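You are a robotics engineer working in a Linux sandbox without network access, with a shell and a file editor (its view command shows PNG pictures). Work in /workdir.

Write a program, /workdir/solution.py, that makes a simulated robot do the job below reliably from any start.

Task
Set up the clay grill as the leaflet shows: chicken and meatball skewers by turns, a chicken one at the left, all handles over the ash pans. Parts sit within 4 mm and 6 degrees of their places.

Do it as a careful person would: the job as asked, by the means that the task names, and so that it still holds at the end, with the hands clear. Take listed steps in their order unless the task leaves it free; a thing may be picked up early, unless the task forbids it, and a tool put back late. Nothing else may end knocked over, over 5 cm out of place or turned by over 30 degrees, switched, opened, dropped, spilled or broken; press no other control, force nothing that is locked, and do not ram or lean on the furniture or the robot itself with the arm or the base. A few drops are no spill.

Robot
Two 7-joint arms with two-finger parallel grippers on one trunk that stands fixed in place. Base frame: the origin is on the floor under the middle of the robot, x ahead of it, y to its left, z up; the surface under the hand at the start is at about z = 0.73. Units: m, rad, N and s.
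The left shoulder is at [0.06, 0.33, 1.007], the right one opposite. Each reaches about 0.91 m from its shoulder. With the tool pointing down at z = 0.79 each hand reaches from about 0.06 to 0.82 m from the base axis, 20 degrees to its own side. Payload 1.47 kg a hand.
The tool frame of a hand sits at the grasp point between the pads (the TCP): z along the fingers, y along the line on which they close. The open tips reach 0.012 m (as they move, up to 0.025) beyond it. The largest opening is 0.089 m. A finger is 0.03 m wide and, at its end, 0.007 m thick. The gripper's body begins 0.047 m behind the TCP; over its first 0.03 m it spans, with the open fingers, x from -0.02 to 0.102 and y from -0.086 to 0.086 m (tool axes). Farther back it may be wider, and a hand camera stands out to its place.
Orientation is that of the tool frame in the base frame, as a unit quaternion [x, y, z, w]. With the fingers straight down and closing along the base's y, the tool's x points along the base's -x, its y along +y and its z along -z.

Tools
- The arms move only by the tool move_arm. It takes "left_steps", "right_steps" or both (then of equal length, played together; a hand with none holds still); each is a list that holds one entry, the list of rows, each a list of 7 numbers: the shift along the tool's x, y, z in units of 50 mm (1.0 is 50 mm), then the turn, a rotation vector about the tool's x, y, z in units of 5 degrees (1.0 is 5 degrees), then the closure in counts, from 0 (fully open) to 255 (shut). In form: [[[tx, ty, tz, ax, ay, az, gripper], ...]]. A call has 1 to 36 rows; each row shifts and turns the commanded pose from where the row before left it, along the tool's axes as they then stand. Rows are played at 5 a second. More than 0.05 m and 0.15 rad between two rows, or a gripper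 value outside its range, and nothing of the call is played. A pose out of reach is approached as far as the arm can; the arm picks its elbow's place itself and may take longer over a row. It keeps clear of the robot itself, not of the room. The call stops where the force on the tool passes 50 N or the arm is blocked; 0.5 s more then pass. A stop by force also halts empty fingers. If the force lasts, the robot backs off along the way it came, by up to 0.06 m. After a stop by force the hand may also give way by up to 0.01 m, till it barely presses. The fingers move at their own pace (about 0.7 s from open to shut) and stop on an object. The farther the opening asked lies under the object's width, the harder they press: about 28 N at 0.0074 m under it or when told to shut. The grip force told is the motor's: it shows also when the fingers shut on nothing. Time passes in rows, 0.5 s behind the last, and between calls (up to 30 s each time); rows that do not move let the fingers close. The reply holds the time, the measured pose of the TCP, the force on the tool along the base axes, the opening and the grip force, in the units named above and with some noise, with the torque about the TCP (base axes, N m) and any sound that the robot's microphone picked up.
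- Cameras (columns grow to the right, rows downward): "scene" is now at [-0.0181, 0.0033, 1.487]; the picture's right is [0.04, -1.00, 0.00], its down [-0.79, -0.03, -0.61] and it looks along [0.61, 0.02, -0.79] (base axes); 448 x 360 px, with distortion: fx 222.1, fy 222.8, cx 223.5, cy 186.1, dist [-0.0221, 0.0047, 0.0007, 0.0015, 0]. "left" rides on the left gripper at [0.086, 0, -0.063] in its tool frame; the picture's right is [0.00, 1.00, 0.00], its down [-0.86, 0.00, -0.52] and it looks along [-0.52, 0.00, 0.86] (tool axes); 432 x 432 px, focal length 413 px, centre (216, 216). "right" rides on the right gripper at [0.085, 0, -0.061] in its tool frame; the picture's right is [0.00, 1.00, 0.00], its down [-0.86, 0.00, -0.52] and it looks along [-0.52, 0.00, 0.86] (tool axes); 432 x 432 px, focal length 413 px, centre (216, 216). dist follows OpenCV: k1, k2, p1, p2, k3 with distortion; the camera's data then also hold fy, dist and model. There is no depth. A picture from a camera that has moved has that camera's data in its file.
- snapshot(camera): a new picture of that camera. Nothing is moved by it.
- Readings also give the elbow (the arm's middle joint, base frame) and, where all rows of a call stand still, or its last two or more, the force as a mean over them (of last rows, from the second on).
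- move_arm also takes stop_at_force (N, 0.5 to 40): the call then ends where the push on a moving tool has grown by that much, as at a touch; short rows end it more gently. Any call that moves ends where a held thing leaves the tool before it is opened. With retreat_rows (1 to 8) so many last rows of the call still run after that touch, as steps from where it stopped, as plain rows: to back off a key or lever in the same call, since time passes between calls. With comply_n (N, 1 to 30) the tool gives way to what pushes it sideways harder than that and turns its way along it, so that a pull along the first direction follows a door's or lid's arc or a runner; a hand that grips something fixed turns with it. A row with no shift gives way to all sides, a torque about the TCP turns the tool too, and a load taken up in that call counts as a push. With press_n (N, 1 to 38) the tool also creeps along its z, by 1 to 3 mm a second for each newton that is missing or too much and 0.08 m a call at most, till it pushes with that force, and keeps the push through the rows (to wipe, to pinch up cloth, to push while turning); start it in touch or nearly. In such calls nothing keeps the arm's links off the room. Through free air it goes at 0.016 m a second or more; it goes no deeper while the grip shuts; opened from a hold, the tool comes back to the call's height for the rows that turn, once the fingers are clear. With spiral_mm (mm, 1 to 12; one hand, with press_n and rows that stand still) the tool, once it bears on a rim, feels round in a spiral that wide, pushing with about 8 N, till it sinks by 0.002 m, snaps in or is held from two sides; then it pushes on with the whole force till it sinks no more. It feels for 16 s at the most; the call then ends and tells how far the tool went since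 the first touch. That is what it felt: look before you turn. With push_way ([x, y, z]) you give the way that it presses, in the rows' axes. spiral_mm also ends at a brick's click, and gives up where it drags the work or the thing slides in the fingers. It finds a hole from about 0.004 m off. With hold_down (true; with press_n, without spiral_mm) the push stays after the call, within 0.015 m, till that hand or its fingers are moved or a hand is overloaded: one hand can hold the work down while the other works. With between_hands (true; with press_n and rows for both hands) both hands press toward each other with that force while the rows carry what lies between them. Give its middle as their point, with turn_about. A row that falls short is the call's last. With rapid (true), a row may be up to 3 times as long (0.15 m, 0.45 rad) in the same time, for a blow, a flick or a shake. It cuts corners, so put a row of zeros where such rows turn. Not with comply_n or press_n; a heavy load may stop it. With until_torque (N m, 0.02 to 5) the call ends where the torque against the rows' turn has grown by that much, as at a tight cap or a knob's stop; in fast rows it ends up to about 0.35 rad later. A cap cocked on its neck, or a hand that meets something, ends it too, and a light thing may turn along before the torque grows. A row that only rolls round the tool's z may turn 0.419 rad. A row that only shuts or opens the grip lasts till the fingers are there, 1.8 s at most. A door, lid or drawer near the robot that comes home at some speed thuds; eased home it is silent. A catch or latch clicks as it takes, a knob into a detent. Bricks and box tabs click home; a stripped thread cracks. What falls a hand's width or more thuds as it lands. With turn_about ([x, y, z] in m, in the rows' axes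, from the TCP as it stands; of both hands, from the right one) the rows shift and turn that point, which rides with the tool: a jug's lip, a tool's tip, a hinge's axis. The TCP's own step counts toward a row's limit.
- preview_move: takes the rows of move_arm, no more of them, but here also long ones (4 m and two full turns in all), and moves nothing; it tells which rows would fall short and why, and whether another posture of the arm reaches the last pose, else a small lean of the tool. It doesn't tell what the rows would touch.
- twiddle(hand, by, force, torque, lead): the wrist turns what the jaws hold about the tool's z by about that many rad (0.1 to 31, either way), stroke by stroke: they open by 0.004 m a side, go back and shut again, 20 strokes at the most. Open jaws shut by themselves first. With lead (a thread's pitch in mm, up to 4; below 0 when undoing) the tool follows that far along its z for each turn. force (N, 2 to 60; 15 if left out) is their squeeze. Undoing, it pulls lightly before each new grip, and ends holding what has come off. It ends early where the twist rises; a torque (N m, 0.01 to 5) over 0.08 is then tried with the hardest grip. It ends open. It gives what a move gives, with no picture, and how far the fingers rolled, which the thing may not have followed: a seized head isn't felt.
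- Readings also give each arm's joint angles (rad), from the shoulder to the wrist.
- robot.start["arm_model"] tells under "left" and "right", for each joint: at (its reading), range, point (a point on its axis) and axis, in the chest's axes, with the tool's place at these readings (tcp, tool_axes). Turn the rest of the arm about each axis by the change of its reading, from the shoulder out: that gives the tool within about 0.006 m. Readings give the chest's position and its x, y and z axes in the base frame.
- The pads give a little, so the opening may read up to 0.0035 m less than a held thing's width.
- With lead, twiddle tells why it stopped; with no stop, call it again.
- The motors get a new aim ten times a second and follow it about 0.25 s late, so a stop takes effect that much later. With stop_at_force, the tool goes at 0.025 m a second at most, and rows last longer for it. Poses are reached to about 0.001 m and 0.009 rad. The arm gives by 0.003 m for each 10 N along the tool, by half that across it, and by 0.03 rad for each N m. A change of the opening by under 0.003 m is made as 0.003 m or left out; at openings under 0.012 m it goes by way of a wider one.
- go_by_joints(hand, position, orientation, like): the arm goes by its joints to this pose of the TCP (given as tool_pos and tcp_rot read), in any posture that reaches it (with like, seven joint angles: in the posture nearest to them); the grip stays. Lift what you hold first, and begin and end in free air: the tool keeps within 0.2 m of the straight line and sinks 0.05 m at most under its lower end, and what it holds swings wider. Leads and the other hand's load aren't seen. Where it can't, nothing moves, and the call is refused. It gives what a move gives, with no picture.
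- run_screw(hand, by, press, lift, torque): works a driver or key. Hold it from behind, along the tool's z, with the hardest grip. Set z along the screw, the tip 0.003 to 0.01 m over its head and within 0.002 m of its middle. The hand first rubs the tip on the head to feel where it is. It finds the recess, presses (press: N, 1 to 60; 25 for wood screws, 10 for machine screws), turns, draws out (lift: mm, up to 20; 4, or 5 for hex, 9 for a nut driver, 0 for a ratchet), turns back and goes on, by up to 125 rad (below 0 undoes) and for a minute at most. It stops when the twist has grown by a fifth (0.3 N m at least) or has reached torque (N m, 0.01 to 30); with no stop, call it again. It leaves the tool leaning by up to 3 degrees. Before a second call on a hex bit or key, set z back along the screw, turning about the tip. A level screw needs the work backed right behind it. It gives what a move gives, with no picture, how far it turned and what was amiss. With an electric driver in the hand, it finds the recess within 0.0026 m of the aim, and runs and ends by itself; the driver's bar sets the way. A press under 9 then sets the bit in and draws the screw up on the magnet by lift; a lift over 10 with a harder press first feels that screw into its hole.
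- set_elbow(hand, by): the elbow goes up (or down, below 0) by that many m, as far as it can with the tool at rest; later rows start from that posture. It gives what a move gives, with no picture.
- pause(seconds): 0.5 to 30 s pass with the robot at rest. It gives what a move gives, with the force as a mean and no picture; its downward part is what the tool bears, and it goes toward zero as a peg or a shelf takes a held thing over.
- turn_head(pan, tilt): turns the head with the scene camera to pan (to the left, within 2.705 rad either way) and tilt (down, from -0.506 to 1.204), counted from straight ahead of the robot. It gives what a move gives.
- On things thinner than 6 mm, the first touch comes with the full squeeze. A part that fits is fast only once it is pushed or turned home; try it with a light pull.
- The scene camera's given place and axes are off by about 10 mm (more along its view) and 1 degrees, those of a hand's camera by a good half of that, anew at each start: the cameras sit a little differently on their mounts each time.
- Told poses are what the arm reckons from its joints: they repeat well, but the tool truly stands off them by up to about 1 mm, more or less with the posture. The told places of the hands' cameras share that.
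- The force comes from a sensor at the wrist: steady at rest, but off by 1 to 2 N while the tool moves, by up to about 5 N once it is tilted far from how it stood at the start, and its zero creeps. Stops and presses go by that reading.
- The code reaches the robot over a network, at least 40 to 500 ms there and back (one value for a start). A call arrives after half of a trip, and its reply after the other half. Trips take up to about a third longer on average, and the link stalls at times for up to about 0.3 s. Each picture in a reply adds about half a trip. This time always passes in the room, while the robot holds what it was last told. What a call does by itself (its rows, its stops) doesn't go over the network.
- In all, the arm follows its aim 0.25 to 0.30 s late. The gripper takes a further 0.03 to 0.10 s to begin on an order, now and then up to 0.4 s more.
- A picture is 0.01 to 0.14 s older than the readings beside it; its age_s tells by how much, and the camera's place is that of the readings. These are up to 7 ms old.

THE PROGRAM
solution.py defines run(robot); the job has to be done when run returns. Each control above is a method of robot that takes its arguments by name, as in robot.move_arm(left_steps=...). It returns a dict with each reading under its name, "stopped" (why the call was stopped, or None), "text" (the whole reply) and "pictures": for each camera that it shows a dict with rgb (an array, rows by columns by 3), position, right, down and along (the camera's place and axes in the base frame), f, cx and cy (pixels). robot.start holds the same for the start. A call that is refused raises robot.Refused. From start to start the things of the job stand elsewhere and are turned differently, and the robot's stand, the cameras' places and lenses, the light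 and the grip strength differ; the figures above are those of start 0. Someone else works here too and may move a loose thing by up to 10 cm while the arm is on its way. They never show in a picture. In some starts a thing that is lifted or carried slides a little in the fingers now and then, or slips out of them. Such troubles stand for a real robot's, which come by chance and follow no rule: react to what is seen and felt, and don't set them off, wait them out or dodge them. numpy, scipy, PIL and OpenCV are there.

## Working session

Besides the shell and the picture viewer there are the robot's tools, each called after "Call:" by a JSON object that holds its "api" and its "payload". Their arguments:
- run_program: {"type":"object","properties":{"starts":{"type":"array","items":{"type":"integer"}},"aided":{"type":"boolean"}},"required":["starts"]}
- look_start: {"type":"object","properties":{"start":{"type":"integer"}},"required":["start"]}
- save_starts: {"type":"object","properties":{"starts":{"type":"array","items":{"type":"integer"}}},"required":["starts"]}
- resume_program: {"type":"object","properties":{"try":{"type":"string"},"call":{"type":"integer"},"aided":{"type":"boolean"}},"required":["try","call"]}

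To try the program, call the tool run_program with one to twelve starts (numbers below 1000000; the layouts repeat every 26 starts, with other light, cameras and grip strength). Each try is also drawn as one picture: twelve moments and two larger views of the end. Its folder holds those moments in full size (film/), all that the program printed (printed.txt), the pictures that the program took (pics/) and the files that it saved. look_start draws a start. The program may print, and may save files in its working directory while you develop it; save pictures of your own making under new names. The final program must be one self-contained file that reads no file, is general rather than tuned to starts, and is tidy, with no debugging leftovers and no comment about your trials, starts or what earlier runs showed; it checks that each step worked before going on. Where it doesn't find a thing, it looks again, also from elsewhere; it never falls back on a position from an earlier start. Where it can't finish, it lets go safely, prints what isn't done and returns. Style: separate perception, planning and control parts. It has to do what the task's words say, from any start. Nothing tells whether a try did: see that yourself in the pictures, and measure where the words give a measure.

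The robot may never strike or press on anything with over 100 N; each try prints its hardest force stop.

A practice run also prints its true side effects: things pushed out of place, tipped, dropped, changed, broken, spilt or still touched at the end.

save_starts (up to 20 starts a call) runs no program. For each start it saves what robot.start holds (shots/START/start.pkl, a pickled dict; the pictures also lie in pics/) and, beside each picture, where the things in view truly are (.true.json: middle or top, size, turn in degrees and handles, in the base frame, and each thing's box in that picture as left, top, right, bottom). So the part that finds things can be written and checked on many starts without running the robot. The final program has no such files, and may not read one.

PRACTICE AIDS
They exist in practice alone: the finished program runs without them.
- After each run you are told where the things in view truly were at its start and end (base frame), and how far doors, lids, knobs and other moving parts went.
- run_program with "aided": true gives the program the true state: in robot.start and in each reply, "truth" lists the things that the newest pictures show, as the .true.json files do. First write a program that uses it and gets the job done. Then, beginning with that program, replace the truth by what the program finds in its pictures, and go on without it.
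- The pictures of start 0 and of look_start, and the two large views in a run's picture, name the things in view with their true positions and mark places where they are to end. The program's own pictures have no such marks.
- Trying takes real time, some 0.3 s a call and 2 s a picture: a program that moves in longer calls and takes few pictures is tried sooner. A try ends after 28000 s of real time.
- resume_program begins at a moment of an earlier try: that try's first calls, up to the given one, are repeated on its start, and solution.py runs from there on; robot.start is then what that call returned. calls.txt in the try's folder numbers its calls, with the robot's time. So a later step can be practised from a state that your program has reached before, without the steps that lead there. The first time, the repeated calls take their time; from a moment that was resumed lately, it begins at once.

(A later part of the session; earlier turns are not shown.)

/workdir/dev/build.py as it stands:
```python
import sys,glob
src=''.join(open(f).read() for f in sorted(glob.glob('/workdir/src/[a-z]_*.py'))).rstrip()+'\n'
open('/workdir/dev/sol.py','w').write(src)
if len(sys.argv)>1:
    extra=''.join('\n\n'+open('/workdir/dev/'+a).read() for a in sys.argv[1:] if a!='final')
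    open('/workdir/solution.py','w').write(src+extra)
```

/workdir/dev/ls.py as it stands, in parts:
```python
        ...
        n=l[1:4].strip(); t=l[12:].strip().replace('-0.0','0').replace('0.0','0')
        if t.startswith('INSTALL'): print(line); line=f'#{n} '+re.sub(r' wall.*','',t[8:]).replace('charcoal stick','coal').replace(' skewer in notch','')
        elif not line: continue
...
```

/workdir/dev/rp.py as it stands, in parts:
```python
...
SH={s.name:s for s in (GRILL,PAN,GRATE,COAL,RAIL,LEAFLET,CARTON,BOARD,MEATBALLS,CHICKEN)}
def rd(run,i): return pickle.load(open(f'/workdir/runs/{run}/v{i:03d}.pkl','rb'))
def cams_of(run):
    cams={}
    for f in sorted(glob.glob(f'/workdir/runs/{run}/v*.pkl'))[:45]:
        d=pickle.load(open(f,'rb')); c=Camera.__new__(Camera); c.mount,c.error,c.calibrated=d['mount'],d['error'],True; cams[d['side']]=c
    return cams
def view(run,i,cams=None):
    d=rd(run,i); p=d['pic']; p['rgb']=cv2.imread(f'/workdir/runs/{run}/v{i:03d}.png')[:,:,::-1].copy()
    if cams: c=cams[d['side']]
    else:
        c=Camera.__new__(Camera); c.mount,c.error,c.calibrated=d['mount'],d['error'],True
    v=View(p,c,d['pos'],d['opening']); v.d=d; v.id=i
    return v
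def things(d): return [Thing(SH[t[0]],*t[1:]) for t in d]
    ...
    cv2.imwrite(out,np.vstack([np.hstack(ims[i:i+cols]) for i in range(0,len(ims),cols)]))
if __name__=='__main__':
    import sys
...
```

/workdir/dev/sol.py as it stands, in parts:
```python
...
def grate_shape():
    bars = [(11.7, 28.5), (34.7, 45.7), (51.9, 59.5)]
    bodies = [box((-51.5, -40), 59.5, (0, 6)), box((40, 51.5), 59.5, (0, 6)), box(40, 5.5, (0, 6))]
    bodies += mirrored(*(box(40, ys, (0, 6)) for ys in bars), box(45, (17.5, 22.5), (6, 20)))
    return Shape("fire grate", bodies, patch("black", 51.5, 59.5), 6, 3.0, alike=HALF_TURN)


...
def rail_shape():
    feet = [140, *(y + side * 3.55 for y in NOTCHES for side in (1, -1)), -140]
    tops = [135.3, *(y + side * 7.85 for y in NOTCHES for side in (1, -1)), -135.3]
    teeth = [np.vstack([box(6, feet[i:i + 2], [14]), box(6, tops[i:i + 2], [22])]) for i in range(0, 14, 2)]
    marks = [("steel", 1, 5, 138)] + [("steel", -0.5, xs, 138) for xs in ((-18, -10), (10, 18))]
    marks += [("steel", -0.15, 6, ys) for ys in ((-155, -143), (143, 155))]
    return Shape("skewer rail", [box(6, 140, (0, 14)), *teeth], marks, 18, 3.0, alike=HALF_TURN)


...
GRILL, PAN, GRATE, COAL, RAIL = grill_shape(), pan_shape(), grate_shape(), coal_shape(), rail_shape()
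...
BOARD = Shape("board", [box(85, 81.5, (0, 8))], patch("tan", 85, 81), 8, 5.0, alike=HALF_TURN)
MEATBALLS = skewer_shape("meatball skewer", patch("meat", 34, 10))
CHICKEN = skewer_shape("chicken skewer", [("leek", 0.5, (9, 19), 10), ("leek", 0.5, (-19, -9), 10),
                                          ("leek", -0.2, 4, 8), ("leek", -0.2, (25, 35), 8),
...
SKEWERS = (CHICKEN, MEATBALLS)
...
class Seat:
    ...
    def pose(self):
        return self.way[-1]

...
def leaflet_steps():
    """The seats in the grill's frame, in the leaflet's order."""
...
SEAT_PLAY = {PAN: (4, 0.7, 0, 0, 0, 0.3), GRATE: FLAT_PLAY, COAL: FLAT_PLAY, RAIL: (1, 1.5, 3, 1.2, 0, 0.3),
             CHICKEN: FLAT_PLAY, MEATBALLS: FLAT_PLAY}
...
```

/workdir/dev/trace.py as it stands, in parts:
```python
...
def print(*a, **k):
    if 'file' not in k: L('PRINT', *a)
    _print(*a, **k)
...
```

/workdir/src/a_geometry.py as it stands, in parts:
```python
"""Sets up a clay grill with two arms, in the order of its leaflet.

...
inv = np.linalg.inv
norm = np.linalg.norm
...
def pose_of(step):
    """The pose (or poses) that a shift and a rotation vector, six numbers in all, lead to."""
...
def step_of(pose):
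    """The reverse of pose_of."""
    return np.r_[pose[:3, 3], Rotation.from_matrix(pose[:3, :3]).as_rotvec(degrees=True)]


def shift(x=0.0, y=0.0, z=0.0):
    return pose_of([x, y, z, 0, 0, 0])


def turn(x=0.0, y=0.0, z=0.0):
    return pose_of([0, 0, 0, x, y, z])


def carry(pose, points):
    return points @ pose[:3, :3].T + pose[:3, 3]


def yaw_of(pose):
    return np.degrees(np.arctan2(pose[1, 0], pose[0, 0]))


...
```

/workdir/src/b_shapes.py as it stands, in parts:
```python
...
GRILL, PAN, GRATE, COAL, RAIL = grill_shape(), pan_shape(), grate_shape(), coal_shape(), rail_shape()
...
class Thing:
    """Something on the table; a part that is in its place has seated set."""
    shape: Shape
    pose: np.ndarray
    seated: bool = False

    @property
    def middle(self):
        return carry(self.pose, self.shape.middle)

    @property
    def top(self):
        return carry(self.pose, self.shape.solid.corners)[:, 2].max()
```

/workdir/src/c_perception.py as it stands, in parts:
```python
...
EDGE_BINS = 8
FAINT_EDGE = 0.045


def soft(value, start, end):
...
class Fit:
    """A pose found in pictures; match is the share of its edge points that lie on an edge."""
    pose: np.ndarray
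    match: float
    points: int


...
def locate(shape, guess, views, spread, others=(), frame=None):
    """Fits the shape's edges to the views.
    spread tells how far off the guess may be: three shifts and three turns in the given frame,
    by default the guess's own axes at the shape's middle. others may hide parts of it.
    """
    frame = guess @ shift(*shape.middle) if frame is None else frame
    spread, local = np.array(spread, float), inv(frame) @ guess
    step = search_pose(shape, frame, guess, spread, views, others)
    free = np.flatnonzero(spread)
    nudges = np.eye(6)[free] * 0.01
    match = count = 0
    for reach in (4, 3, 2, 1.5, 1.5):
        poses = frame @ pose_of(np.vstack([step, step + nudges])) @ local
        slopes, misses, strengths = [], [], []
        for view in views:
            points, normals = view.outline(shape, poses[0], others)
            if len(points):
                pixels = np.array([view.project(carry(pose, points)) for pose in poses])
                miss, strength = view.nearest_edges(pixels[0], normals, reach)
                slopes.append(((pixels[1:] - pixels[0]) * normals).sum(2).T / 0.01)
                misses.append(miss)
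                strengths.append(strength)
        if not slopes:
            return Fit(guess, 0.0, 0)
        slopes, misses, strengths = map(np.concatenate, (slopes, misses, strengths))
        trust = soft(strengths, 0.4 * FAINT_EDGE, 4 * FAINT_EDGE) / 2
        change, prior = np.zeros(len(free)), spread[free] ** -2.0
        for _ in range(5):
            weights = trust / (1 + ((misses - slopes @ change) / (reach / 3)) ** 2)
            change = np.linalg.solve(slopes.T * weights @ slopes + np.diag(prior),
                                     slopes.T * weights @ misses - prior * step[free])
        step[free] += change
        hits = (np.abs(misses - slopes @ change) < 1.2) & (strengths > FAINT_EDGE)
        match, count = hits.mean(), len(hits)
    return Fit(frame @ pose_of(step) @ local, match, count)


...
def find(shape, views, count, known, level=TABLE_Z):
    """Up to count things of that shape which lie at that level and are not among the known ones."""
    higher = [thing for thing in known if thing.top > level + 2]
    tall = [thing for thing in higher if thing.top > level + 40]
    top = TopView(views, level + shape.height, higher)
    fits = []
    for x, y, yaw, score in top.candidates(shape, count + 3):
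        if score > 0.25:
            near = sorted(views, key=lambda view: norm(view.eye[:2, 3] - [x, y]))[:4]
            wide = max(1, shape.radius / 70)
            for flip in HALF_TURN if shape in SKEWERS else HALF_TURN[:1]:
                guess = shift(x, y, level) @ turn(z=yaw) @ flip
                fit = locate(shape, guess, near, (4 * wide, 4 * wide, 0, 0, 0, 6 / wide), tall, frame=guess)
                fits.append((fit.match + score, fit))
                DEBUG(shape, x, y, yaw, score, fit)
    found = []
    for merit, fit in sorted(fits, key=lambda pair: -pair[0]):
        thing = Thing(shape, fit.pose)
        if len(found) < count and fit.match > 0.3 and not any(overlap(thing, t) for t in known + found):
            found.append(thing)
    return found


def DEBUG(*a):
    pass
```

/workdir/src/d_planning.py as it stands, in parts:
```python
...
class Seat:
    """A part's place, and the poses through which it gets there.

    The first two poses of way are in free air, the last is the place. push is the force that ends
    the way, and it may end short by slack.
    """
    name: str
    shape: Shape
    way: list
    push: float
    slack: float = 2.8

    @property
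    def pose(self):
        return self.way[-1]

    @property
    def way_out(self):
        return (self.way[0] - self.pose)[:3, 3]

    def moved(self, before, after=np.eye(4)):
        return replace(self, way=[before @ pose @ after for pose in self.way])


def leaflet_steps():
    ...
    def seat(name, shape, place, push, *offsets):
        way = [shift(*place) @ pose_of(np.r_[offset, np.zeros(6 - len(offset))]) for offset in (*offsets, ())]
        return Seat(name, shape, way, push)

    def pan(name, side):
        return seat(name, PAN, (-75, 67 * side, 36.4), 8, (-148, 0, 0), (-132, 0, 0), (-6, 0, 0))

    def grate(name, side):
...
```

```bash
cd /workdir/dev; cat > ev.py <<'E'
# seat errors from the logged truth (aided runs): worst per kind, in the grill's frame
from rp import *
import sys
OFF={'ash pan':(50.5,12.25),'fire grate':(0,10),'charcoal stick':(0,14.3),'skewer rail':(0,11),'chicken skewer':(-14,10),'meatball skewer':(-14,10)}
def evaluate(run,full=False):
    n=len(glob.glob(f'/workdir/runs/{run}/v*.pkl')); seats=leaflet_steps(); res={}
    g0=None
    for i in range(1,n+1):
        d=rd(run,i); t=d['truth'] or []
        g=[x for x in t if x['name']=='clay grill']
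        mine=[x for x in d['things'] if x[0]=='grill']
        if not g or not mine: continue
        c=np.array(g[0]['centre'])*1e3; yaw=np.clip(yaw_of(mine[0][1]),g[0]['yaw']+89.5,g[0]['yaw']+90.5)
        G=shift(c[0],c[1],730)@turn(z=yaw)
        if g0 is None: g0=G
        for s in seats:
            ox,oz=OFF[s.shape.name]; want=carry(s.pose,np.array([ox,0,oz]))
            for x in t:
                if x['name']==s.shape.name:
                    e=carry(inv(G),np.array(x['centre'])*1e3)-want
                    if norm(e)<15 and x['centre'][2]>0.77: res[s.name]=(e,(x['yaw']+90-yaw+90)%180-90,x['tilt'])
    out=f'{run} n={len(res)} grill moved {step_of(inv(g0)@G)[[0,1,5]].round(1)}'
    for k in OFF:
        r=[(s.name,*res[s.name]) for s in seats if s.shape.name==k and s.name in res]
        if r:
            for w in (r if full else [max(r,key=lambda q:norm(q[1]))]): out+=f' | {k[:4]} {norm(w[1]):.1f}({w[1][0]:.0f},{w[1][1]:.0f},{w[1][2]:.0f})'
            a=max(abs(q[2]) for q in r); tl=max(abs((q[3]+30)%60-30) for q in r)
            if a>1.5 or tl>1: out+=f' y{a:.0f} t{tl}'
    return out.replace('-0,','0,').replace('-0)','0)')
if __name__=='__main__':
    for run in sys.argv[1:]: print(evaluate(run))
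E
python3 ev.py 011_start{1,2} 012_start{4,5,6,7,8,9}; for s in 4 5 6 7 8 9; do grep -A22 "INSTALL .* ash pan" ../runs/012_start$s/log.txt | grep -E "stop8" | cut -c1-170; done; python3 ls.py 012_start{5,8} | grep pan | cut -c1-300
```

```text
011_start1 n=15 grill moved [0.  0.  0.4] | ash  2.4(-2,0,-2) | fire 1.2(1,-1,0) | char 0.9(0,-1,0) | skew 0.9(0,1,0) | chic 2.8(-1,0,-2) | meat 3.3(-2,0,-2)
011_start2 n=15 grill moved [0.  0.  0.7] | ash  2.2(-1,0,-2) | fire 2.1(2,0,0) | char 1.0(0,1,0) | skew 1.1(1,-1,0) | chic 2.6(-1,0,-2) | meat 2.6(-1,0,-2)
012_start4 n=15 grill moved [ 0. -0. -0.] | ash  2.1(-1,0,-2) | fire 0.7(1,0,0) | char 1.4(0,-1,0) | skew 1.3(1,1,0) | chic 2.7(-1,0,-2) | meat 2.8(-2,0,-2)
012_start5 n=15 grill moved [-0.   0.   0.6] | ash  4.2(-4,0,-2) | fire 1.2(1,-1,0) | char 1.4(1,1,0) | skew 1.1(0,1,0) | chic 3.0(-2,-1,-2) | meat 3.3(-2,0,-2)
012_start6 n=15 grill moved [0.  0.  0.5] | ash  2.6(-2,1,-2) | fire 1.2(1,0,0) | char 2.5(0,-2,1) y0 t3 | skew 0.8(0,1,0) | chic 2.6(-1,0,-2) | meat 3.6(-2,1,-2)
012_start7 n=15 grill moved [-0.   0.  -0.8] | ash  2.4(-2,0,-2) | fire 0.8(1,0,0) | char 1.6(1,-1,0) | skew 1.5(0,1,0) | chic 3.1(-2,-1,-2) | meat 2.8(-1,-1,-2)
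012_start8 n=15 grill moved [0.  0.  0.6] | ash  2.1(-1,-1,-2) | fire 1.3(1,1,0) | char 1.7(0,2,0) | skew 1.1(0,1,0) | chic 2.7(-1,0,-2) | meat 2.7(-1,1,-2)
012_start9 n=10 grill moved [ 0.   0.  -0.2] | ash  1.9(-1,1,-2) | fire 1.2(1,-1,0) | char 1.7(1,-2,0)
[ 65  134.8]     mv l n=28 stop8 p=[527.4 142.5 797.2] F=[-3.3, 0.6, -0.3] M=[0.03, 0.07, 0.04] w=16.1/28.4 
[ 84  174.7]     mv r n=28 stop8 p=[515.1 9.1 797.3] F=[-1.1, 0.3, -1.0] M=[0.01, 0.06, 0.04] w=16.1/27.7 
[ 66  144.6]     mv l n=28 stop8 p=[496.3 127.5 798.1] F=[-2.3, -0.9, -1.2] M=[0.08, 0.05, 0.0] w=15.9/27.5 
[ 85  186.0]     mv r n=28 stop8 p=[498.4 -7.0 801.1] F=[-1.6, 1.4, 3.3] M=[-0.04, -0.05, 0.02] w=15.9/28.1 STOP in row 28 (right hand): touch; the commanded pose now lie
[ 93  175.6]     mv r n=28 stop8 p=[548.4 -15.6 797.3] F=[-3.7, -0.9, -0.6] M=[0.03, 0.07, -0.11] w=16.1/28.0 
[ 65  139.9]     mv l n=28 stop8 p=[549.2 114.1 797.4] F=[-3.8, -0.2, -0.5] M=[0.03, 0.01, 0.14] w=16.0/27.8 
[ 84  178.4]     mv r n=28 stop8 p=[551.9 -20.3 796.5] F=[-1.6, 0.0, -1.0] M=[-0.02, -0.01, 0.06] w=16.0/28.3 
[ 66  123.7]     mv l n=28 stop8 p=[496.1 117.1 797.5] F=[-2.0, 0.0, -0.6] M=[0.0, 0.15, 0.04] w=16.1/22.1 
[ 84  157.8]     mv r n=28 stop8 p=[508.8 -16.6 798.0] F=[-0.7, 0.6, -0.9] M=[0.03, 0.09, 0.1] w=16.1/21.9 
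[ 66  127.6]     mv l n=28 stop8 p=[501.5 96.5 796.4] F=[-1.1, -2.8, -1.0] M=[-0.07, 0.05, -0.01] w=16.0/28.2 
[ 85  165.2]     mv r n=28 stop8 p=[521.7 -36.4 795.4] F=[-0.6, 0.2, -0.2] M=[-0.04, -0.09, 0.07] w=16.0/28.1 STOP in row 28 (right hand): touch; the commanded pose now l
#54 left ash pan | l d c0.9 w16 v17:.87 v18:.71 G:0 G:.89 v19:.86
#71 right ash pan | r d c0.9 w16 v20:.75 v21:.75 G:0 T[-0.3 -0.5 3.6] G:.91(1.6 0.5 0 0 0 0.3) v22:.73(-1.8 -0.3 0 0 0 0.2)
#54 left ash pan | l d c0.9 w16 v17:.83 v18:.68 G:0 G:.88 v19:.80
#71 right ash pan | r d c1.0 w16 v20:.79 v21:.66 G:0 G:.90 v22:.82
```

```bash
cd /workdir/dev; grep -A32 "INSTALL right ash pan" ../runs/012_start5/log.txt | tail -17 | cut -c1-330;  python3 - <<'E'
from rp import *
for i in [19,21,22,23,30,60]:
    d=rd('012_start5',i); print(i,[(x['name'][:4],x['centre'],x['yaw']) for x in d['truth'] if x['name'] in('ash pan','clay grill')])
E
```

```text
[ 83  176.8]   fit ash pan v21 match=0.75/288 step=[0.1 -0.1 0.3 0.2 0.5 -0.3] at=[376.1 -7.9 765.9 0.3 -0.6 1.4]
[ 83  176.8]   fit grill v21 match=0.00/0 step=[0.0 0.0 0.0 0.0 0.0 0.0] at=[598.1 61.9 729.8 0.0 0.0 0.8]
[ 84  178.9]     mv r n=3  p=[365.4 -8.8 797.9] F=[-0.4, 0.3, -1.0] M=[-0.05, 0.02, -0.02] w=15.9/28.2 
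[ 85  186.0]     mv r n=28 stop8 p=[498.4 -7.0 801.1] F=[-1.6, 1.4, 3.3] M=[-0.04, -0.05, 0.02] w=15.9/28.1 STOP in row 28 (right hand): touch; the commanded pose now lies on the row's line, as far along as the tool got
[ 85  186.0]       felt TOUCH [-0.3 -0.5 3.6] [-0.2 0.1 0.2] F [-1.6 1.4 3.3]
[ 86  187.4]     mv r n=1  p=[498.7 -8.0 798.5] F=[-0.5, 0.6, 0.2] M=[-0.08, -0.07, -0.02] w=24.4/0.2 
[ 87  189.5]     mv r n=6  p=[436.1 -8.2 798.5] F=[-0.8, 0.8, 0.1] M=[-0.11, -0.12, -0.03] w=24.4/0.0 
[ 88  192.1]     mv r n=8  p=[466.5 60.3 1024.7] F=[-0.2, 0.6, 0.6] M=[-0.06, 0.03, -0.08] w=88.7/0.1 
[ 90  193.4]   view 22 r [466.9 59.9 1023.8 0.8 -47.9 0.6] aimerr [0.0 -0.1 -0.1] J 0.41 -0.01 0.53 2.11 -1.04 0.76 1.62
[ 90  193.4]   fit grill v22 match=0.91/969 step=[1.6 0.5 -0.0 0.0 0.0 0.3] at=[599.7 62.4 729.8 0.0 0.0 1.1]
[ 90  193.4]   fit ash pan v22 match=0.73/365 step=[-1.8 -0.3 -0.0 0.0 0.0 0.2] at=[524.2 -6.6 766.2 0.0 0.0 1.3]
[ 90  193.4]   CHECK ash pan 0.73 [-1.8 -0.3 -0.0 0.0 0.0 0.2]
[ 90  193.4] INSTALL right fire grate wall 275
[ 90  193.4]   plan 0.1s [769.6 -416.6 730.0 0.0 0.0 1.5] ('right', 'direct', 'cost 0.1 w 45 open 61', array([767.9, -416.6, 764.3, 0.3, -10.0, 1.5]), array([599.2, -4.6, 824.1, 0.2, -10.0, 1.1]))
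[ 90  193.4]   PICK [767.9 -416.6 764.3 0.3 -10.0 1.5]
[ 91  198.6]     mv r n=17  p=[766.8 -417.2 809.1] F=[-0.7, 0.6, 0.1] M=[-0.09, -0.1, -0.02] w=60.9/0.0 
[ 93  199.9]   view 23 r [766.4 -417.5 809.2 0.4 -10.0 1.3] aimerr [-0.2 -0.1 0.0] J -0.30 0.91 0.27 1.22 -0.24 0.87 -0.04
19 [('clay', [0.6, 0.062, 0.787], -89.0), ('ash ', [0.573, 0.129, 0.777], -89.0), ('ash ', [0.476, -0.379, 0.742], -103.0)]
21 [('clay', [0.6, 0.062, 0.787], -89.0), ('ash ', [0.573, 0.129, 0.777], -89.0), ('ash ', [0.426, -0.007, 0.779], -89.0)]
22 [('clay', [0.6, 0.062, 0.787], -89.0), ('ash ', [0.573, 0.129, 0.777], -89.0), ('ash ', [0.573, -0.006, 0.777], -89.0)]
23 [('clay', [0.6, 0.062, 0.787], -89.0), ('ash ', [0.573, 0.129, 0.777], -89.0), ('ash ', [0.573, -0.006, 0.777], -89.0)]
30 [('clay', [0.6, 0.062, 0.787], -89.0), ('ash ', [0.573, 0.129, 0.777], -89.0), ('ash ', [0.573, -0.006, 0.777], -89.0)]
60 [('clay', [0.6, 0.062, 0.787], -89.0), ('ash ', [0.573, 0.129, 0.777], -89.0), ('ash ', [0.573, -0.006, 0.777], -89.0)]
```

```bash
cd /workdir; python3 - <<'E'
import re
p='src/c_perception.py'; s=open(p).read()
s=s.replace('''    """A pose found in pictures; match is the share of its edge points that lie on an edge."""
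    pose: np.ndarray
    match: float
    points: int
''','''    """A pose found in pictures.

    match is the share of its edge points that lie on an edge. weakest is that share among the
    points that fix it in one direction: it is low for a long thing that lies off lengthwise.
    """
    pose: np.ndarray
    match: float
    weakest: float
    points: int
''')
s=s.replace('''    match = count = 0
''','')
s=s.replace("return Fit(guess, 0.0, 0)","return Fit(guess, 0.0, 0.0, 0)")
s=s.replace('''        hits = (np.abs(misses - slopes @ change) < 1.2) & (strengths > FAINT_EDGE)
        match, count = hits.mean(), len(hits)
    return Fit(frame @ pose_of(step) @ local, match, count)
''','''    hits = (np.abs(misses - slopes @ change) < 1.2) & (strengths > FAINT_EDGE)
    leverage = slopes[:, free < 3] ** 2 + 1e-9
    return Fit(frame @ pose_of(step) @ local, hits.mean(), (hits @ leverage / leverage.sum(0)).min(), len(hits))
''')
open(p,'w').write(s)
E
cd dev; python3 build.py; nproc; cat > t10.py <<'E'
# true vs displaced fits at pick looks and in hand
from rp import *
import sys
from multiprocessing import Pool
def job(run):
    rng=np.random.default_rng(1); out=[]
    n=len(glob.glob(f'/workdir/runs/{run}/v*.pkl'))
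    for i in range(15,n+1):
        d=rd(run,i)
        for q in d['fits'][:1]:
            sh=SH[q['shape']]
            if sh is GRILL: continue
            kind='pick' if q['frame'] is None else 'hand'
            v=view(run,i); oth=things(q['others'])
            f=locate(sh,q['guess'],[v],q['spread'],oth,q['frame']); out.append((sh.name,kind,'true',f.match,f.weakest,run,i))
            ax=1 if sh is RAIL else 0
            for k in range(3):
                s=np.zeros(3); s[ax]=rng.choice([-1,1])*rng.uniform(12,45 if sh is COAL else 80)
                g=f.pose@shift(*s)
                w=locate(sh,g,[v],q['spread'],oth,q['frame'])
                if norm((w.pose-f.pose)[:3,3])>3: out.append((sh.name,kind,'false',w.match,w.weakest,run,i,s[ax]))
    return out
if __name__=='__main__':
    R=sum(Pool(8).map(job,sys.argv[1:]),[])
    pickle.dump(R,open('/tmp/R.pkl','wb'))
    for key in sorted({r[:3] for r in R}):
        a=np.array([r[3:5] for r in R if r[:3]==key])
        pc=(0,5,20,50) if key[2]=='true' else (50,80,95,100)
        print(key,len(a),'match',np.percentile(a[:,0],pc).round(2),'weakest',np.percentile(a[:,1],pc).round(2))
E
time OMP_NUM_THREADS=1 OPENBLAS_NUM_THREADS=1 python3 t10.py 011_start{0,1,2,3} 012_start{4,5,6,7,8}
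```

```text
2
('ash pan', 'hand', 'false') 59 match [0.36 0.42 0.45 0.62] weakest [0.07 0.13 0.22 0.25]
('ash pan', 'hand', 'true') 20 match [0.66 0.68 0.7  0.75] weakest [0.57 0.6  0.63 0.69]
('ash pan', 'pick', 'false') 63 match [0.31 0.41 0.57 0.62] weakest [0.02 0.05 0.4  0.49]
('ash pan', 'pick', 'true') 21 match [0.03 0.04 0.77 0.83] weakest [0.01 0.02 0.63 0.76]
('charcoal stick', 'hand', 'false') 216 match [0.31 0.47 0.62 0.75] weakest [0.05 0.14 0.3  0.58]
('charcoal stick', 'hand', 'true') 72 match [0.2  0.24 0.75 0.9 ] weakest [0.   0.15 0.52 0.84]
('charcoal stick', 'pick', 'false') 204 match [0.33 0.45 0.56 0.7 ] weakest [0.03 0.16 0.3  0.46]
('charcoal stick', 'pick', 'true') 71 match [0.7  0.79 0.89 0.96] weakest [0.49 0.64 0.81 0.93]
('chicken skewer', 'hand', 'false') 63 match [0.22 0.38 0.5  0.79] weakest [0.1  0.19 0.25 0.78]
('chicken skewer', 'hand', 'true') 21 match [0.82 0.84 0.86 0.89] weakest [0.53 0.57 0.57 0.6 ]
('chicken skewer', 'pick', 'false') 62 match [0.33 0.47 0.58 0.66] weakest [0.14 0.28 0.39 0.46]
('chicken skewer', 'pick', 'true') 21 match [0.8  0.9  0.95 0.98] weakest [0.71 0.71 0.85 0.86]
('fire grate', 'hand', 'false') 60 match [0.34 0.59 0.64 0.71] weakest [0.19 0.3  0.43 0.54]
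('fire grate', 'hand', 'true') 20 match [0.71 0.73 0.76 0.8 ] weakest [0.55 0.56 0.61 0.78]
('fire grate', 'pick', 'false') 60 match [0.42 0.63 0.7  0.77] weakest [0.1  0.21 0.34 0.43]
('fire grate', 'pick', 'true') 20 match [0.76 0.76 0.78 0.81] weakest [0.61 0.63 0.7  0.75]
('meatball skewer', 'hand', 'false') 63 match [0.15 0.28 0.59 1.  ] weakest [0.01 0.17 0.27 1.  ]
('meatball skewer', 'hand', 'true') 21 match [0.79 0.8  0.83 0.87] weakest [0.6 0.6 0.6 0.6]
('meatball skewer', 'pick', 'false') 59 match [0.31 0.45 0.52 0.62] weakest [0.15 0.31 0.44 0.47]
('meatball skewer', 'pick', 'true') 21 match [0.88 0.92 0.97 0.98] weakest [0.79 0.85 0.93 0.98]
('skewer rail', 'hand', 'false') 44 match [0.52 0.75 0.98 1.  ] weakest [0.23 0.67 0.92 1.  ]
('skewer rail', 'hand', 'true') 15 match [0.78 0.84 0.92 0.95] weakest [0.74 0.78 0.84 0.87]
('skewer rail', 'pick', 'false') 45 match [0.71 0.95 0.96 0.97] weakest [0.37 0.94 0.95 0.97]
('skewer rail', 'pick', 'true') 15 match [0.   0.62 0.9  0.95] weakest [0.   0.59 0.9  0.94]
real	0m28.505s
user	0m51.321s
sys	0m2.692s
```

```bash
cd /workdir/dev; cat > t11.py <<'E'
# recheck of all seated parts in every inspect view; grill fits at hover
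from rp import *
import sys
from multiprocessing import Pool
def job(run):
    out=[]; n=len(glob.glob(f'/workdir/runs/{run}/v*.pkl')); seats=leaflet_steps()
    for i in range(15,n+1):
        d=rd(run,i); F=d['fits']
        if not F: continue
        if F[0]['shape']=='grill':
            v=view(run,i); T=things(d['things']); G=F[0]['pose']; g=[t for t in T if t.shape is GRILL][0]
            f=locate(GRILL,F[0]['guess'],[v],F[0]['spread'],things(F[0]['others'])); out.append(('grill','inspect',f.match,f.weakest,0,f.points,run,i))
            ch=G@inv(g.pose)
            for t in T:
                if t.seated or t is g: t.pose=ch@t.pose
            new=F[-1]; 
            if new['shape']=='grill': continue
            cur=min([t for t in T if t.shape.name==new['shape'] and not t.seated],key=lambda t:norm(t.middle-carry(new['pose'],t.shape.middle)));cur.pose=new['pose']; cur.seated=True
            for t in T:
                if t.seated and (t.shape is cur.shape or (t.shape in SKEWERS and cur.shape in SKEWERS) or i==n):
                    goal=min((G@s.pose@a for s in seats if s.shape is t.shape for a in t.shape.alike),key=lambda p:norm(p-t.pose))
                    f=locate(t.shape,goal,[v],SEAT_PLAY[t.shape],[o for o in T if o is not t and norm(o.middle-t.middle)<350])
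                    m=shift(*t.shape.middle); off=step_of(inv(goal@m)@f.pose@m)
                    out.append((t.shape.name,'new' if t is cur else 'end' if i==n else 'old',f.match,f.weakest,norm(off[:3]),f.points,run,i))
        elif F[0]['frame'] is not None:
            v=view(run,i); q=F[0]; f=locate(SH[q['shape']],q['guess'],[v],q['spread'],(),q['frame'])
            out.append((q['shape'],'hand%d'%(d['opening']>40),f.match,f.weakest,norm((f.pose-q['guess'])[:3,3]),f.points,run,i))
            q=F[-1]
            if q['shape']=='grill':
                f=locate(GRILL,q['guess'],[v],q['spread'],things(q['others']))
                out.append(('grill','hover '+F[0]['shape'][:8],f.match,f.weakest,norm((f.pose-q['guess'])[:3,3]),f.points,run,i))
    return out
if __name__=='__main__':
    R=sum(Pool(2).map(job,sys.argv[1:]),[])
    pickle.dump(R,open('/tmp/R.pkl','wb'))
    for key in sorted({r[:2] for r in R}):
        a=np.array([r[2:6] for r in R if r[:2]==key]); pc=(0,10,50)
        print(key,len(a),'m',np.percentile(a[:,0],pc).round(2),'w',np.percentile(a[:,1],pc).round(2),'off',np.percentile(a[:,2],(50,90,100)).round(1),'n',a[:,3].min())
E
time OMP_NUM_THREADS=1 OPENBLAS_NUM_THREADS=1 python3 t11.py 011_start{1,2} 012_start{4,5,6,7,8}
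```

```text
('ash pan', 'end') 14 m [0.68 0.71 0.77] w [0.52 0.54 0.58] off [0.4 0.7 1.9] n 106.0
('ash pan', 'hand0') 14 m [0.66 0.68 0.74] w [0.57 0.61 0.68] off [0.4 0.7 1. ] n 253.0
('ash pan', 'hand1') 1 m [0.96 0.96 0.96] w [0.95 0.95 0.95] off [0.6 0.6 0.6] n 530.0
('ash pan', 'new') 14 m [0.65 0.67 0.76] w [0.49 0.59 0.74] off [0.9 2.3 2.5] n 279.0
('ash pan', 'old') 7 m [0.68 0.71 0.76] w [0.6  0.65 0.73] off [0.8 1.9 2.5] n 308.0
('charcoal stick', 'end') 42 m [0.46 0.58 0.78] w [0.37 0.5  0.65] off [1.1 4.1 7.4] n 32.0
('charcoal stick', 'hand0') 15 m [0.59 0.65 0.88] w [0.49 0.54 0.84] off [1.2 1.6 1.9] n 77.0
('charcoal stick', 'hand1') 44 m [0.71 0.81 0.94] w [0.   0.5  0.86] off [1.  2.5 4.5] n 67.0
('charcoal stick', 'new') 42 m [0.74 0.85 0.95] w [0.71 0.82 0.92] off [0.6 1.2 2.1] n 179.0
('charcoal stick', 'old') 105 m [0.79 0.87 0.93] w [0.76 0.82 0.9 ] off [0.7 1.1 1.8] n 179.0
('chicken skewer', 'end') 21 m [0.69 0.75 0.92] w [0.7  0.73 0.9 ] off [1.  1.5 2. ] n 160.0
('chicken skewer', 'hand0') 21 m [0.82 0.86 0.89] w [0.53 0.57 0.6 ] off [1.2 2.5 2.8] n 94.0
('chicken skewer', 'new') 21 m [0.71 0.74 0.9 ] w [0.71 0.74 0.9 ] off [1.  1.7 2.1] n 182.0
('chicken skewer', 'old') 63 m [0.71 0.74 0.9 ] w [0.7  0.72 0.9 ] off [0.9 1.5 2. ] n 155.0
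('fire grate', 'end') 14 m [0.64 0.72 0.81] w [0.56 0.63 0.79] off [1.2 1.5 1.8] n 95.0
('fire grate', 'hand1') 16 m [0.71 0.74 0.79] w [0.55 0.57 0.74] off [0.8 2.5 6.2] n 378.0
('fire grate', 'new') 14 m [0.81 0.82 0.88] w [0.65 0.67 0.82] off [1.2 1.8 1.8] n 760.0
('fire grate', 'old') 7 m [0.83 0.84 0.89] w [0.68 0.71 0.76] off [1.6 1.7 1.7] n 837.0
('grill', 'hover ash pan') 14 m [0. 0. 0.] w [0. 0. 0.] off [0. 0. 0.] n 0.0
('grill', 'hover charcoal') 44 m [0.57 0.72 0.89] w [0.56 0.62 0.85] off [0.5 0.9 1.8] n 64.0
('grill', 'hover chicken ') 21 m [0.82 0.9  0.96] w [0.64 0.82 0.94] off [0.5 1.  1.4] n 36.0
('grill', 'hover fire gra') 15 m [0.84 0.87 0.93] w [0.74 0.84 0.93] off [0.8 1.3 1.3] n 49.0
('grill', 'hover meatball') 21 m [0.42 0.84 0.94] w [0.   0.52 0.89] off [0.4 0.8 0.9] n 22.0
('grill', 'hover skewer r') 14 m [0.89 0.91 0.93] w [0.88 0.91 0.95] off [0.7 1.1 1.5] n 56.0
('grill', 'inspect') 126 m [0.64 0.81 0.87] w [0.36 0.77 0.83] off [0. 0. 0.] n 425.0
('meatball skewer', 'end') 14 m [0.88 0.89 0.94] w [0.88 0.89 0.92] off [1.  1.2 1.8] n 192.0
('meatball skewer', 'hand0') 21 m [0.79 0.81 0.87] w [0.6 0.6 0.6] off [1.  2.1 2.6] n 96.0
('meatball skewer', 'new') 21 m [0.66 0.72 0.92] w [0.61 0.72 0.91] off [0.8 1.3 1.9] n 171.0
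('meatball skewer', 'old') 7 m [0.91 0.92 0.94] w [0.9  0.9  0.91] off [1.1 1.5 2.1] n 192.0
('skewer rail', 'end') 14 m [0.84 0.86 0.91] w [0.76 0.77 0.83] off [0.8 1.7 2.1] n 299.0
('skewer rail', 'hand0') 14 m [0.87 0.92 0.96] w [0.79 0.83 0.89] off [0.7 1.1 1.2] n 76.0
('skewer rail', 'hand1') 1 m [0.78 0.78 0.78] w [0.74 0.74 0.74] off [1.5 1.5 1.5] n 459.0
('skewer rail', 'new') 14 m [0.92 0.93 0.96] w [0.88 0.9  0.93] off [0.8 1.1 2.2] n 364.0
('skewer rail', 'old') 7 m [0.89 0.9  0.95] w [0.87 0.89 0.92] off [1.  1.6 2.4] n 473.0
real	0m21.741s
user	0m35.821s
sys	0m1.966s
```

```bash
cd /workdir; cp -r src /workdir/tmp/src_012; python3 - <<'E'
p='src/c_perception.py'; s=open(p).read()
s=s.replace('''    weakest: float
    points: int
''','''    weakest: float
    points: int

    @property
    def fair(self):
        return self.match > 0.5

    @property
    def firm(self):
        return self.fair and self.weakest > 0.45 and self.points >= FEW_POINTS
''')
s=s.replace('''FAINT_EDGE = 0.045
''','''FAINT_EDGE = 0.045
FEW_POINTS = 30
''')
s=s.replace('''    leverage = slopes[:, free < 3] ** 2 + 1e-9
    return Fit(frame @ pose_of(step) @ local, hits.mean(), (hits @ leverage / leverage.sum(0)).min(), len(hits))
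''','''    leverage = slopes[:, (free < 3) & (spread[free] >= 1)] ** 2 + 1e-9
    weakest = (hits @ leverage / leverage.sum(0)).min(initial=1)
    return Fit(frame @ pose_of(step) @ local, hits.mean(), weakest, len(hits))
''')
s=s.replace('''                DEBUG(shape, x, y, yaw, score, fit)
''','')
s=s.replace('''

def DEBUG(*a):
    pass
''','\n')
s=s.replace("for merit, fit in sorted(fits","for _, fit in sorted(fits")
open(p,'w').write(s)

p='src/b_shapes.py'; s=open(p).read()
s=s.replace('''    """Something on the table; a part that is in its place has seated set."""
    shape: Shape
    pose: np.ndarray
    seated: bool = False
''','''    """Something on the table. seat is set once a part is in its place, fresh once it was found anew."""
    shape: Shape
    pose: np.ndarray
    seat: object = None
    fresh: bool = False
''')
open(p,'w').write(s)

p='src/d_planning.py'; s=open(p).read()
s=s.replace('''    the way, and it may end short by slack.
''','''    the way. The arm aims beyond the place by overshoot, and may end short of it by slack.
''')
s=s.replace('''    slack: float = 2.8
''','''    overshoot: float = 0.7
    slack: float = 2.8
''')
s=s.replace('''        return seat(name, PAN, (-75, 67 * side, 36.4), 8, (-148, 0, 0), (-132, 0, 0), (-6, 0, 0))
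''','''        slide = seat(name, PAN, (-75, 67 * side, 36.4), 8, (-148, 0, 0), (-132, 0, 0), (-6, 0, 0))
        return replace(slide, overshoot=2.0)
''')
open(p,'w').write(s)
E
grep -n "DEBUG" dev/*.py | head; sed -n 1,60p dev/ds.py; cat dev/t8.py
```

```text
dev/sol.py:600:                DEBUG(shape, x, y, yaw, score, fit)
dev/sol.py:609:def DEBUG(*a):
dev/t4.py:12:        sol.DEBUG=lambda sh,x,y,yaw,sc,f:L.append(f'{sc:.2f}/{f.match:.2f}')
dev/t8.py:12:        sol.DEBUG=lambda sh,x,y,yaw,sc,f:L.append(f'{sc:.2f}/{f.match:.2f}')
import json,cv2,pickle,time,numpy as np
import sol
from sol import *
np.set_printoptions(precision=2,suppress=True,linewidth=200)
def pic(base):
    j=json.load(open(base+'.json')); j['rgb']=cv2.imread(base+'.png')[:,:,::-1].copy(); return j
def toolpose(r,side):
    T=shift(*np.array(r[side+'_tool_pos'])*1000); T[:3,:3]=Rotation.from_quat(r[side+'_tcp_rot']).as_matrix(); return T
def load(s):
    st=pickle.load(open(f'/workdir/shots/{s}/start.pkl','rb'))
    cams={a:Camera(st['pictures'][a],toolpose(st,a)) for a in('left','right')}
    V={};truth={}
    for a in cams:
        for n in 's0 s1 s2 s3 c0 c1 c2 c3'.split():
            p=pic(f'/workdir/runs/006_start{s}/v_{a}_{n}'); V[a,n]=View(p,cams[a],np.array(p['tool'][0])*1e3,88.8)
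            for t in p['truth']: truth[tuple(t['centre'])]=t
    return cams,V,list(truth.values())
def draw(view,items,scale=2,others=()):
    m=cv2.resize((255*(view.image[:,:,::-1]/255.).clip(0,1)**0.75).astype(np.uint8),None,fx=scale,fy=scale,interpolation=cv2.INTER_CUBIC)
    for shape,pose in items:
        pts,n=view.outline(shape,pose,others)
        if not len(pts): continue
        px=view.project(carry(pose,pts)); miss,st=view.nearest_edges(px,n,1.5)
        for q,e,s in zip(px,miss,st):
            cv2.circle(m,tuple(np.round(((q+.5)*scale-.5)*16).astype(int)),int(9*scale),(0,255,0) if abs(e)<1.2 and s>FAINT_EDGE else (0,0,255),-1,cv2.LINE_AA,4)
    return m

OFF={'ash pan':50.5,'chicken skewer':-14,'meatball skewer':-14}
def terr(thing,truth):
    c=carry(thing.pose,np.array([OFF.get(thing.shape.name,0),0,0]))
    ts=[t for t in truth if t['name'].endswith(thing.shape.name)]
    if not ts: return None
    t=min(ts,key=lambda t:norm(np.array(t['centre'][:2])*1e3-c[:2]))
    per=360/len(thing.shape.alike)
    return np.r_[c[:2]-np.array(t['centre'][:2])*1e3,(yaw_of(thing.pose)-t['yaw']-90+per/2)%per-per/2]
from rp import *
import sys
for run in sys.argv[1:]:
    cams=cams_of(run)
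    S=[view(run,i,cams) for i in range(1,9)]
    K=things(rd(run,17)['things'])[:1]; truth={}
    for v in S:
        for t in v.d['truth'] or []: truth[tuple(t['centre'])]=t
    t0=time.time()
    for sh,n in FIXTURES+PARTS:
        L=[]
        sol.DEBUG=lambda sh,x,y,yaw,sc,f:L.append(f'{sc:.2f}/{f.match:.2f}')
        F=find(sh,S,n,K,738 if sh in SKEWERS else 730); K+=F
        E=[terr(t,truth.values()) for t in F]
        print(f'  {sh.name[:8]:8s} {len(F)}/{n}',np.abs(E).max(0) if E and E[0] is not None else [step_of(t.pose)[[0,1,5]].round() for t in F],' '.join(L))
    print(time.time()-t0)
```

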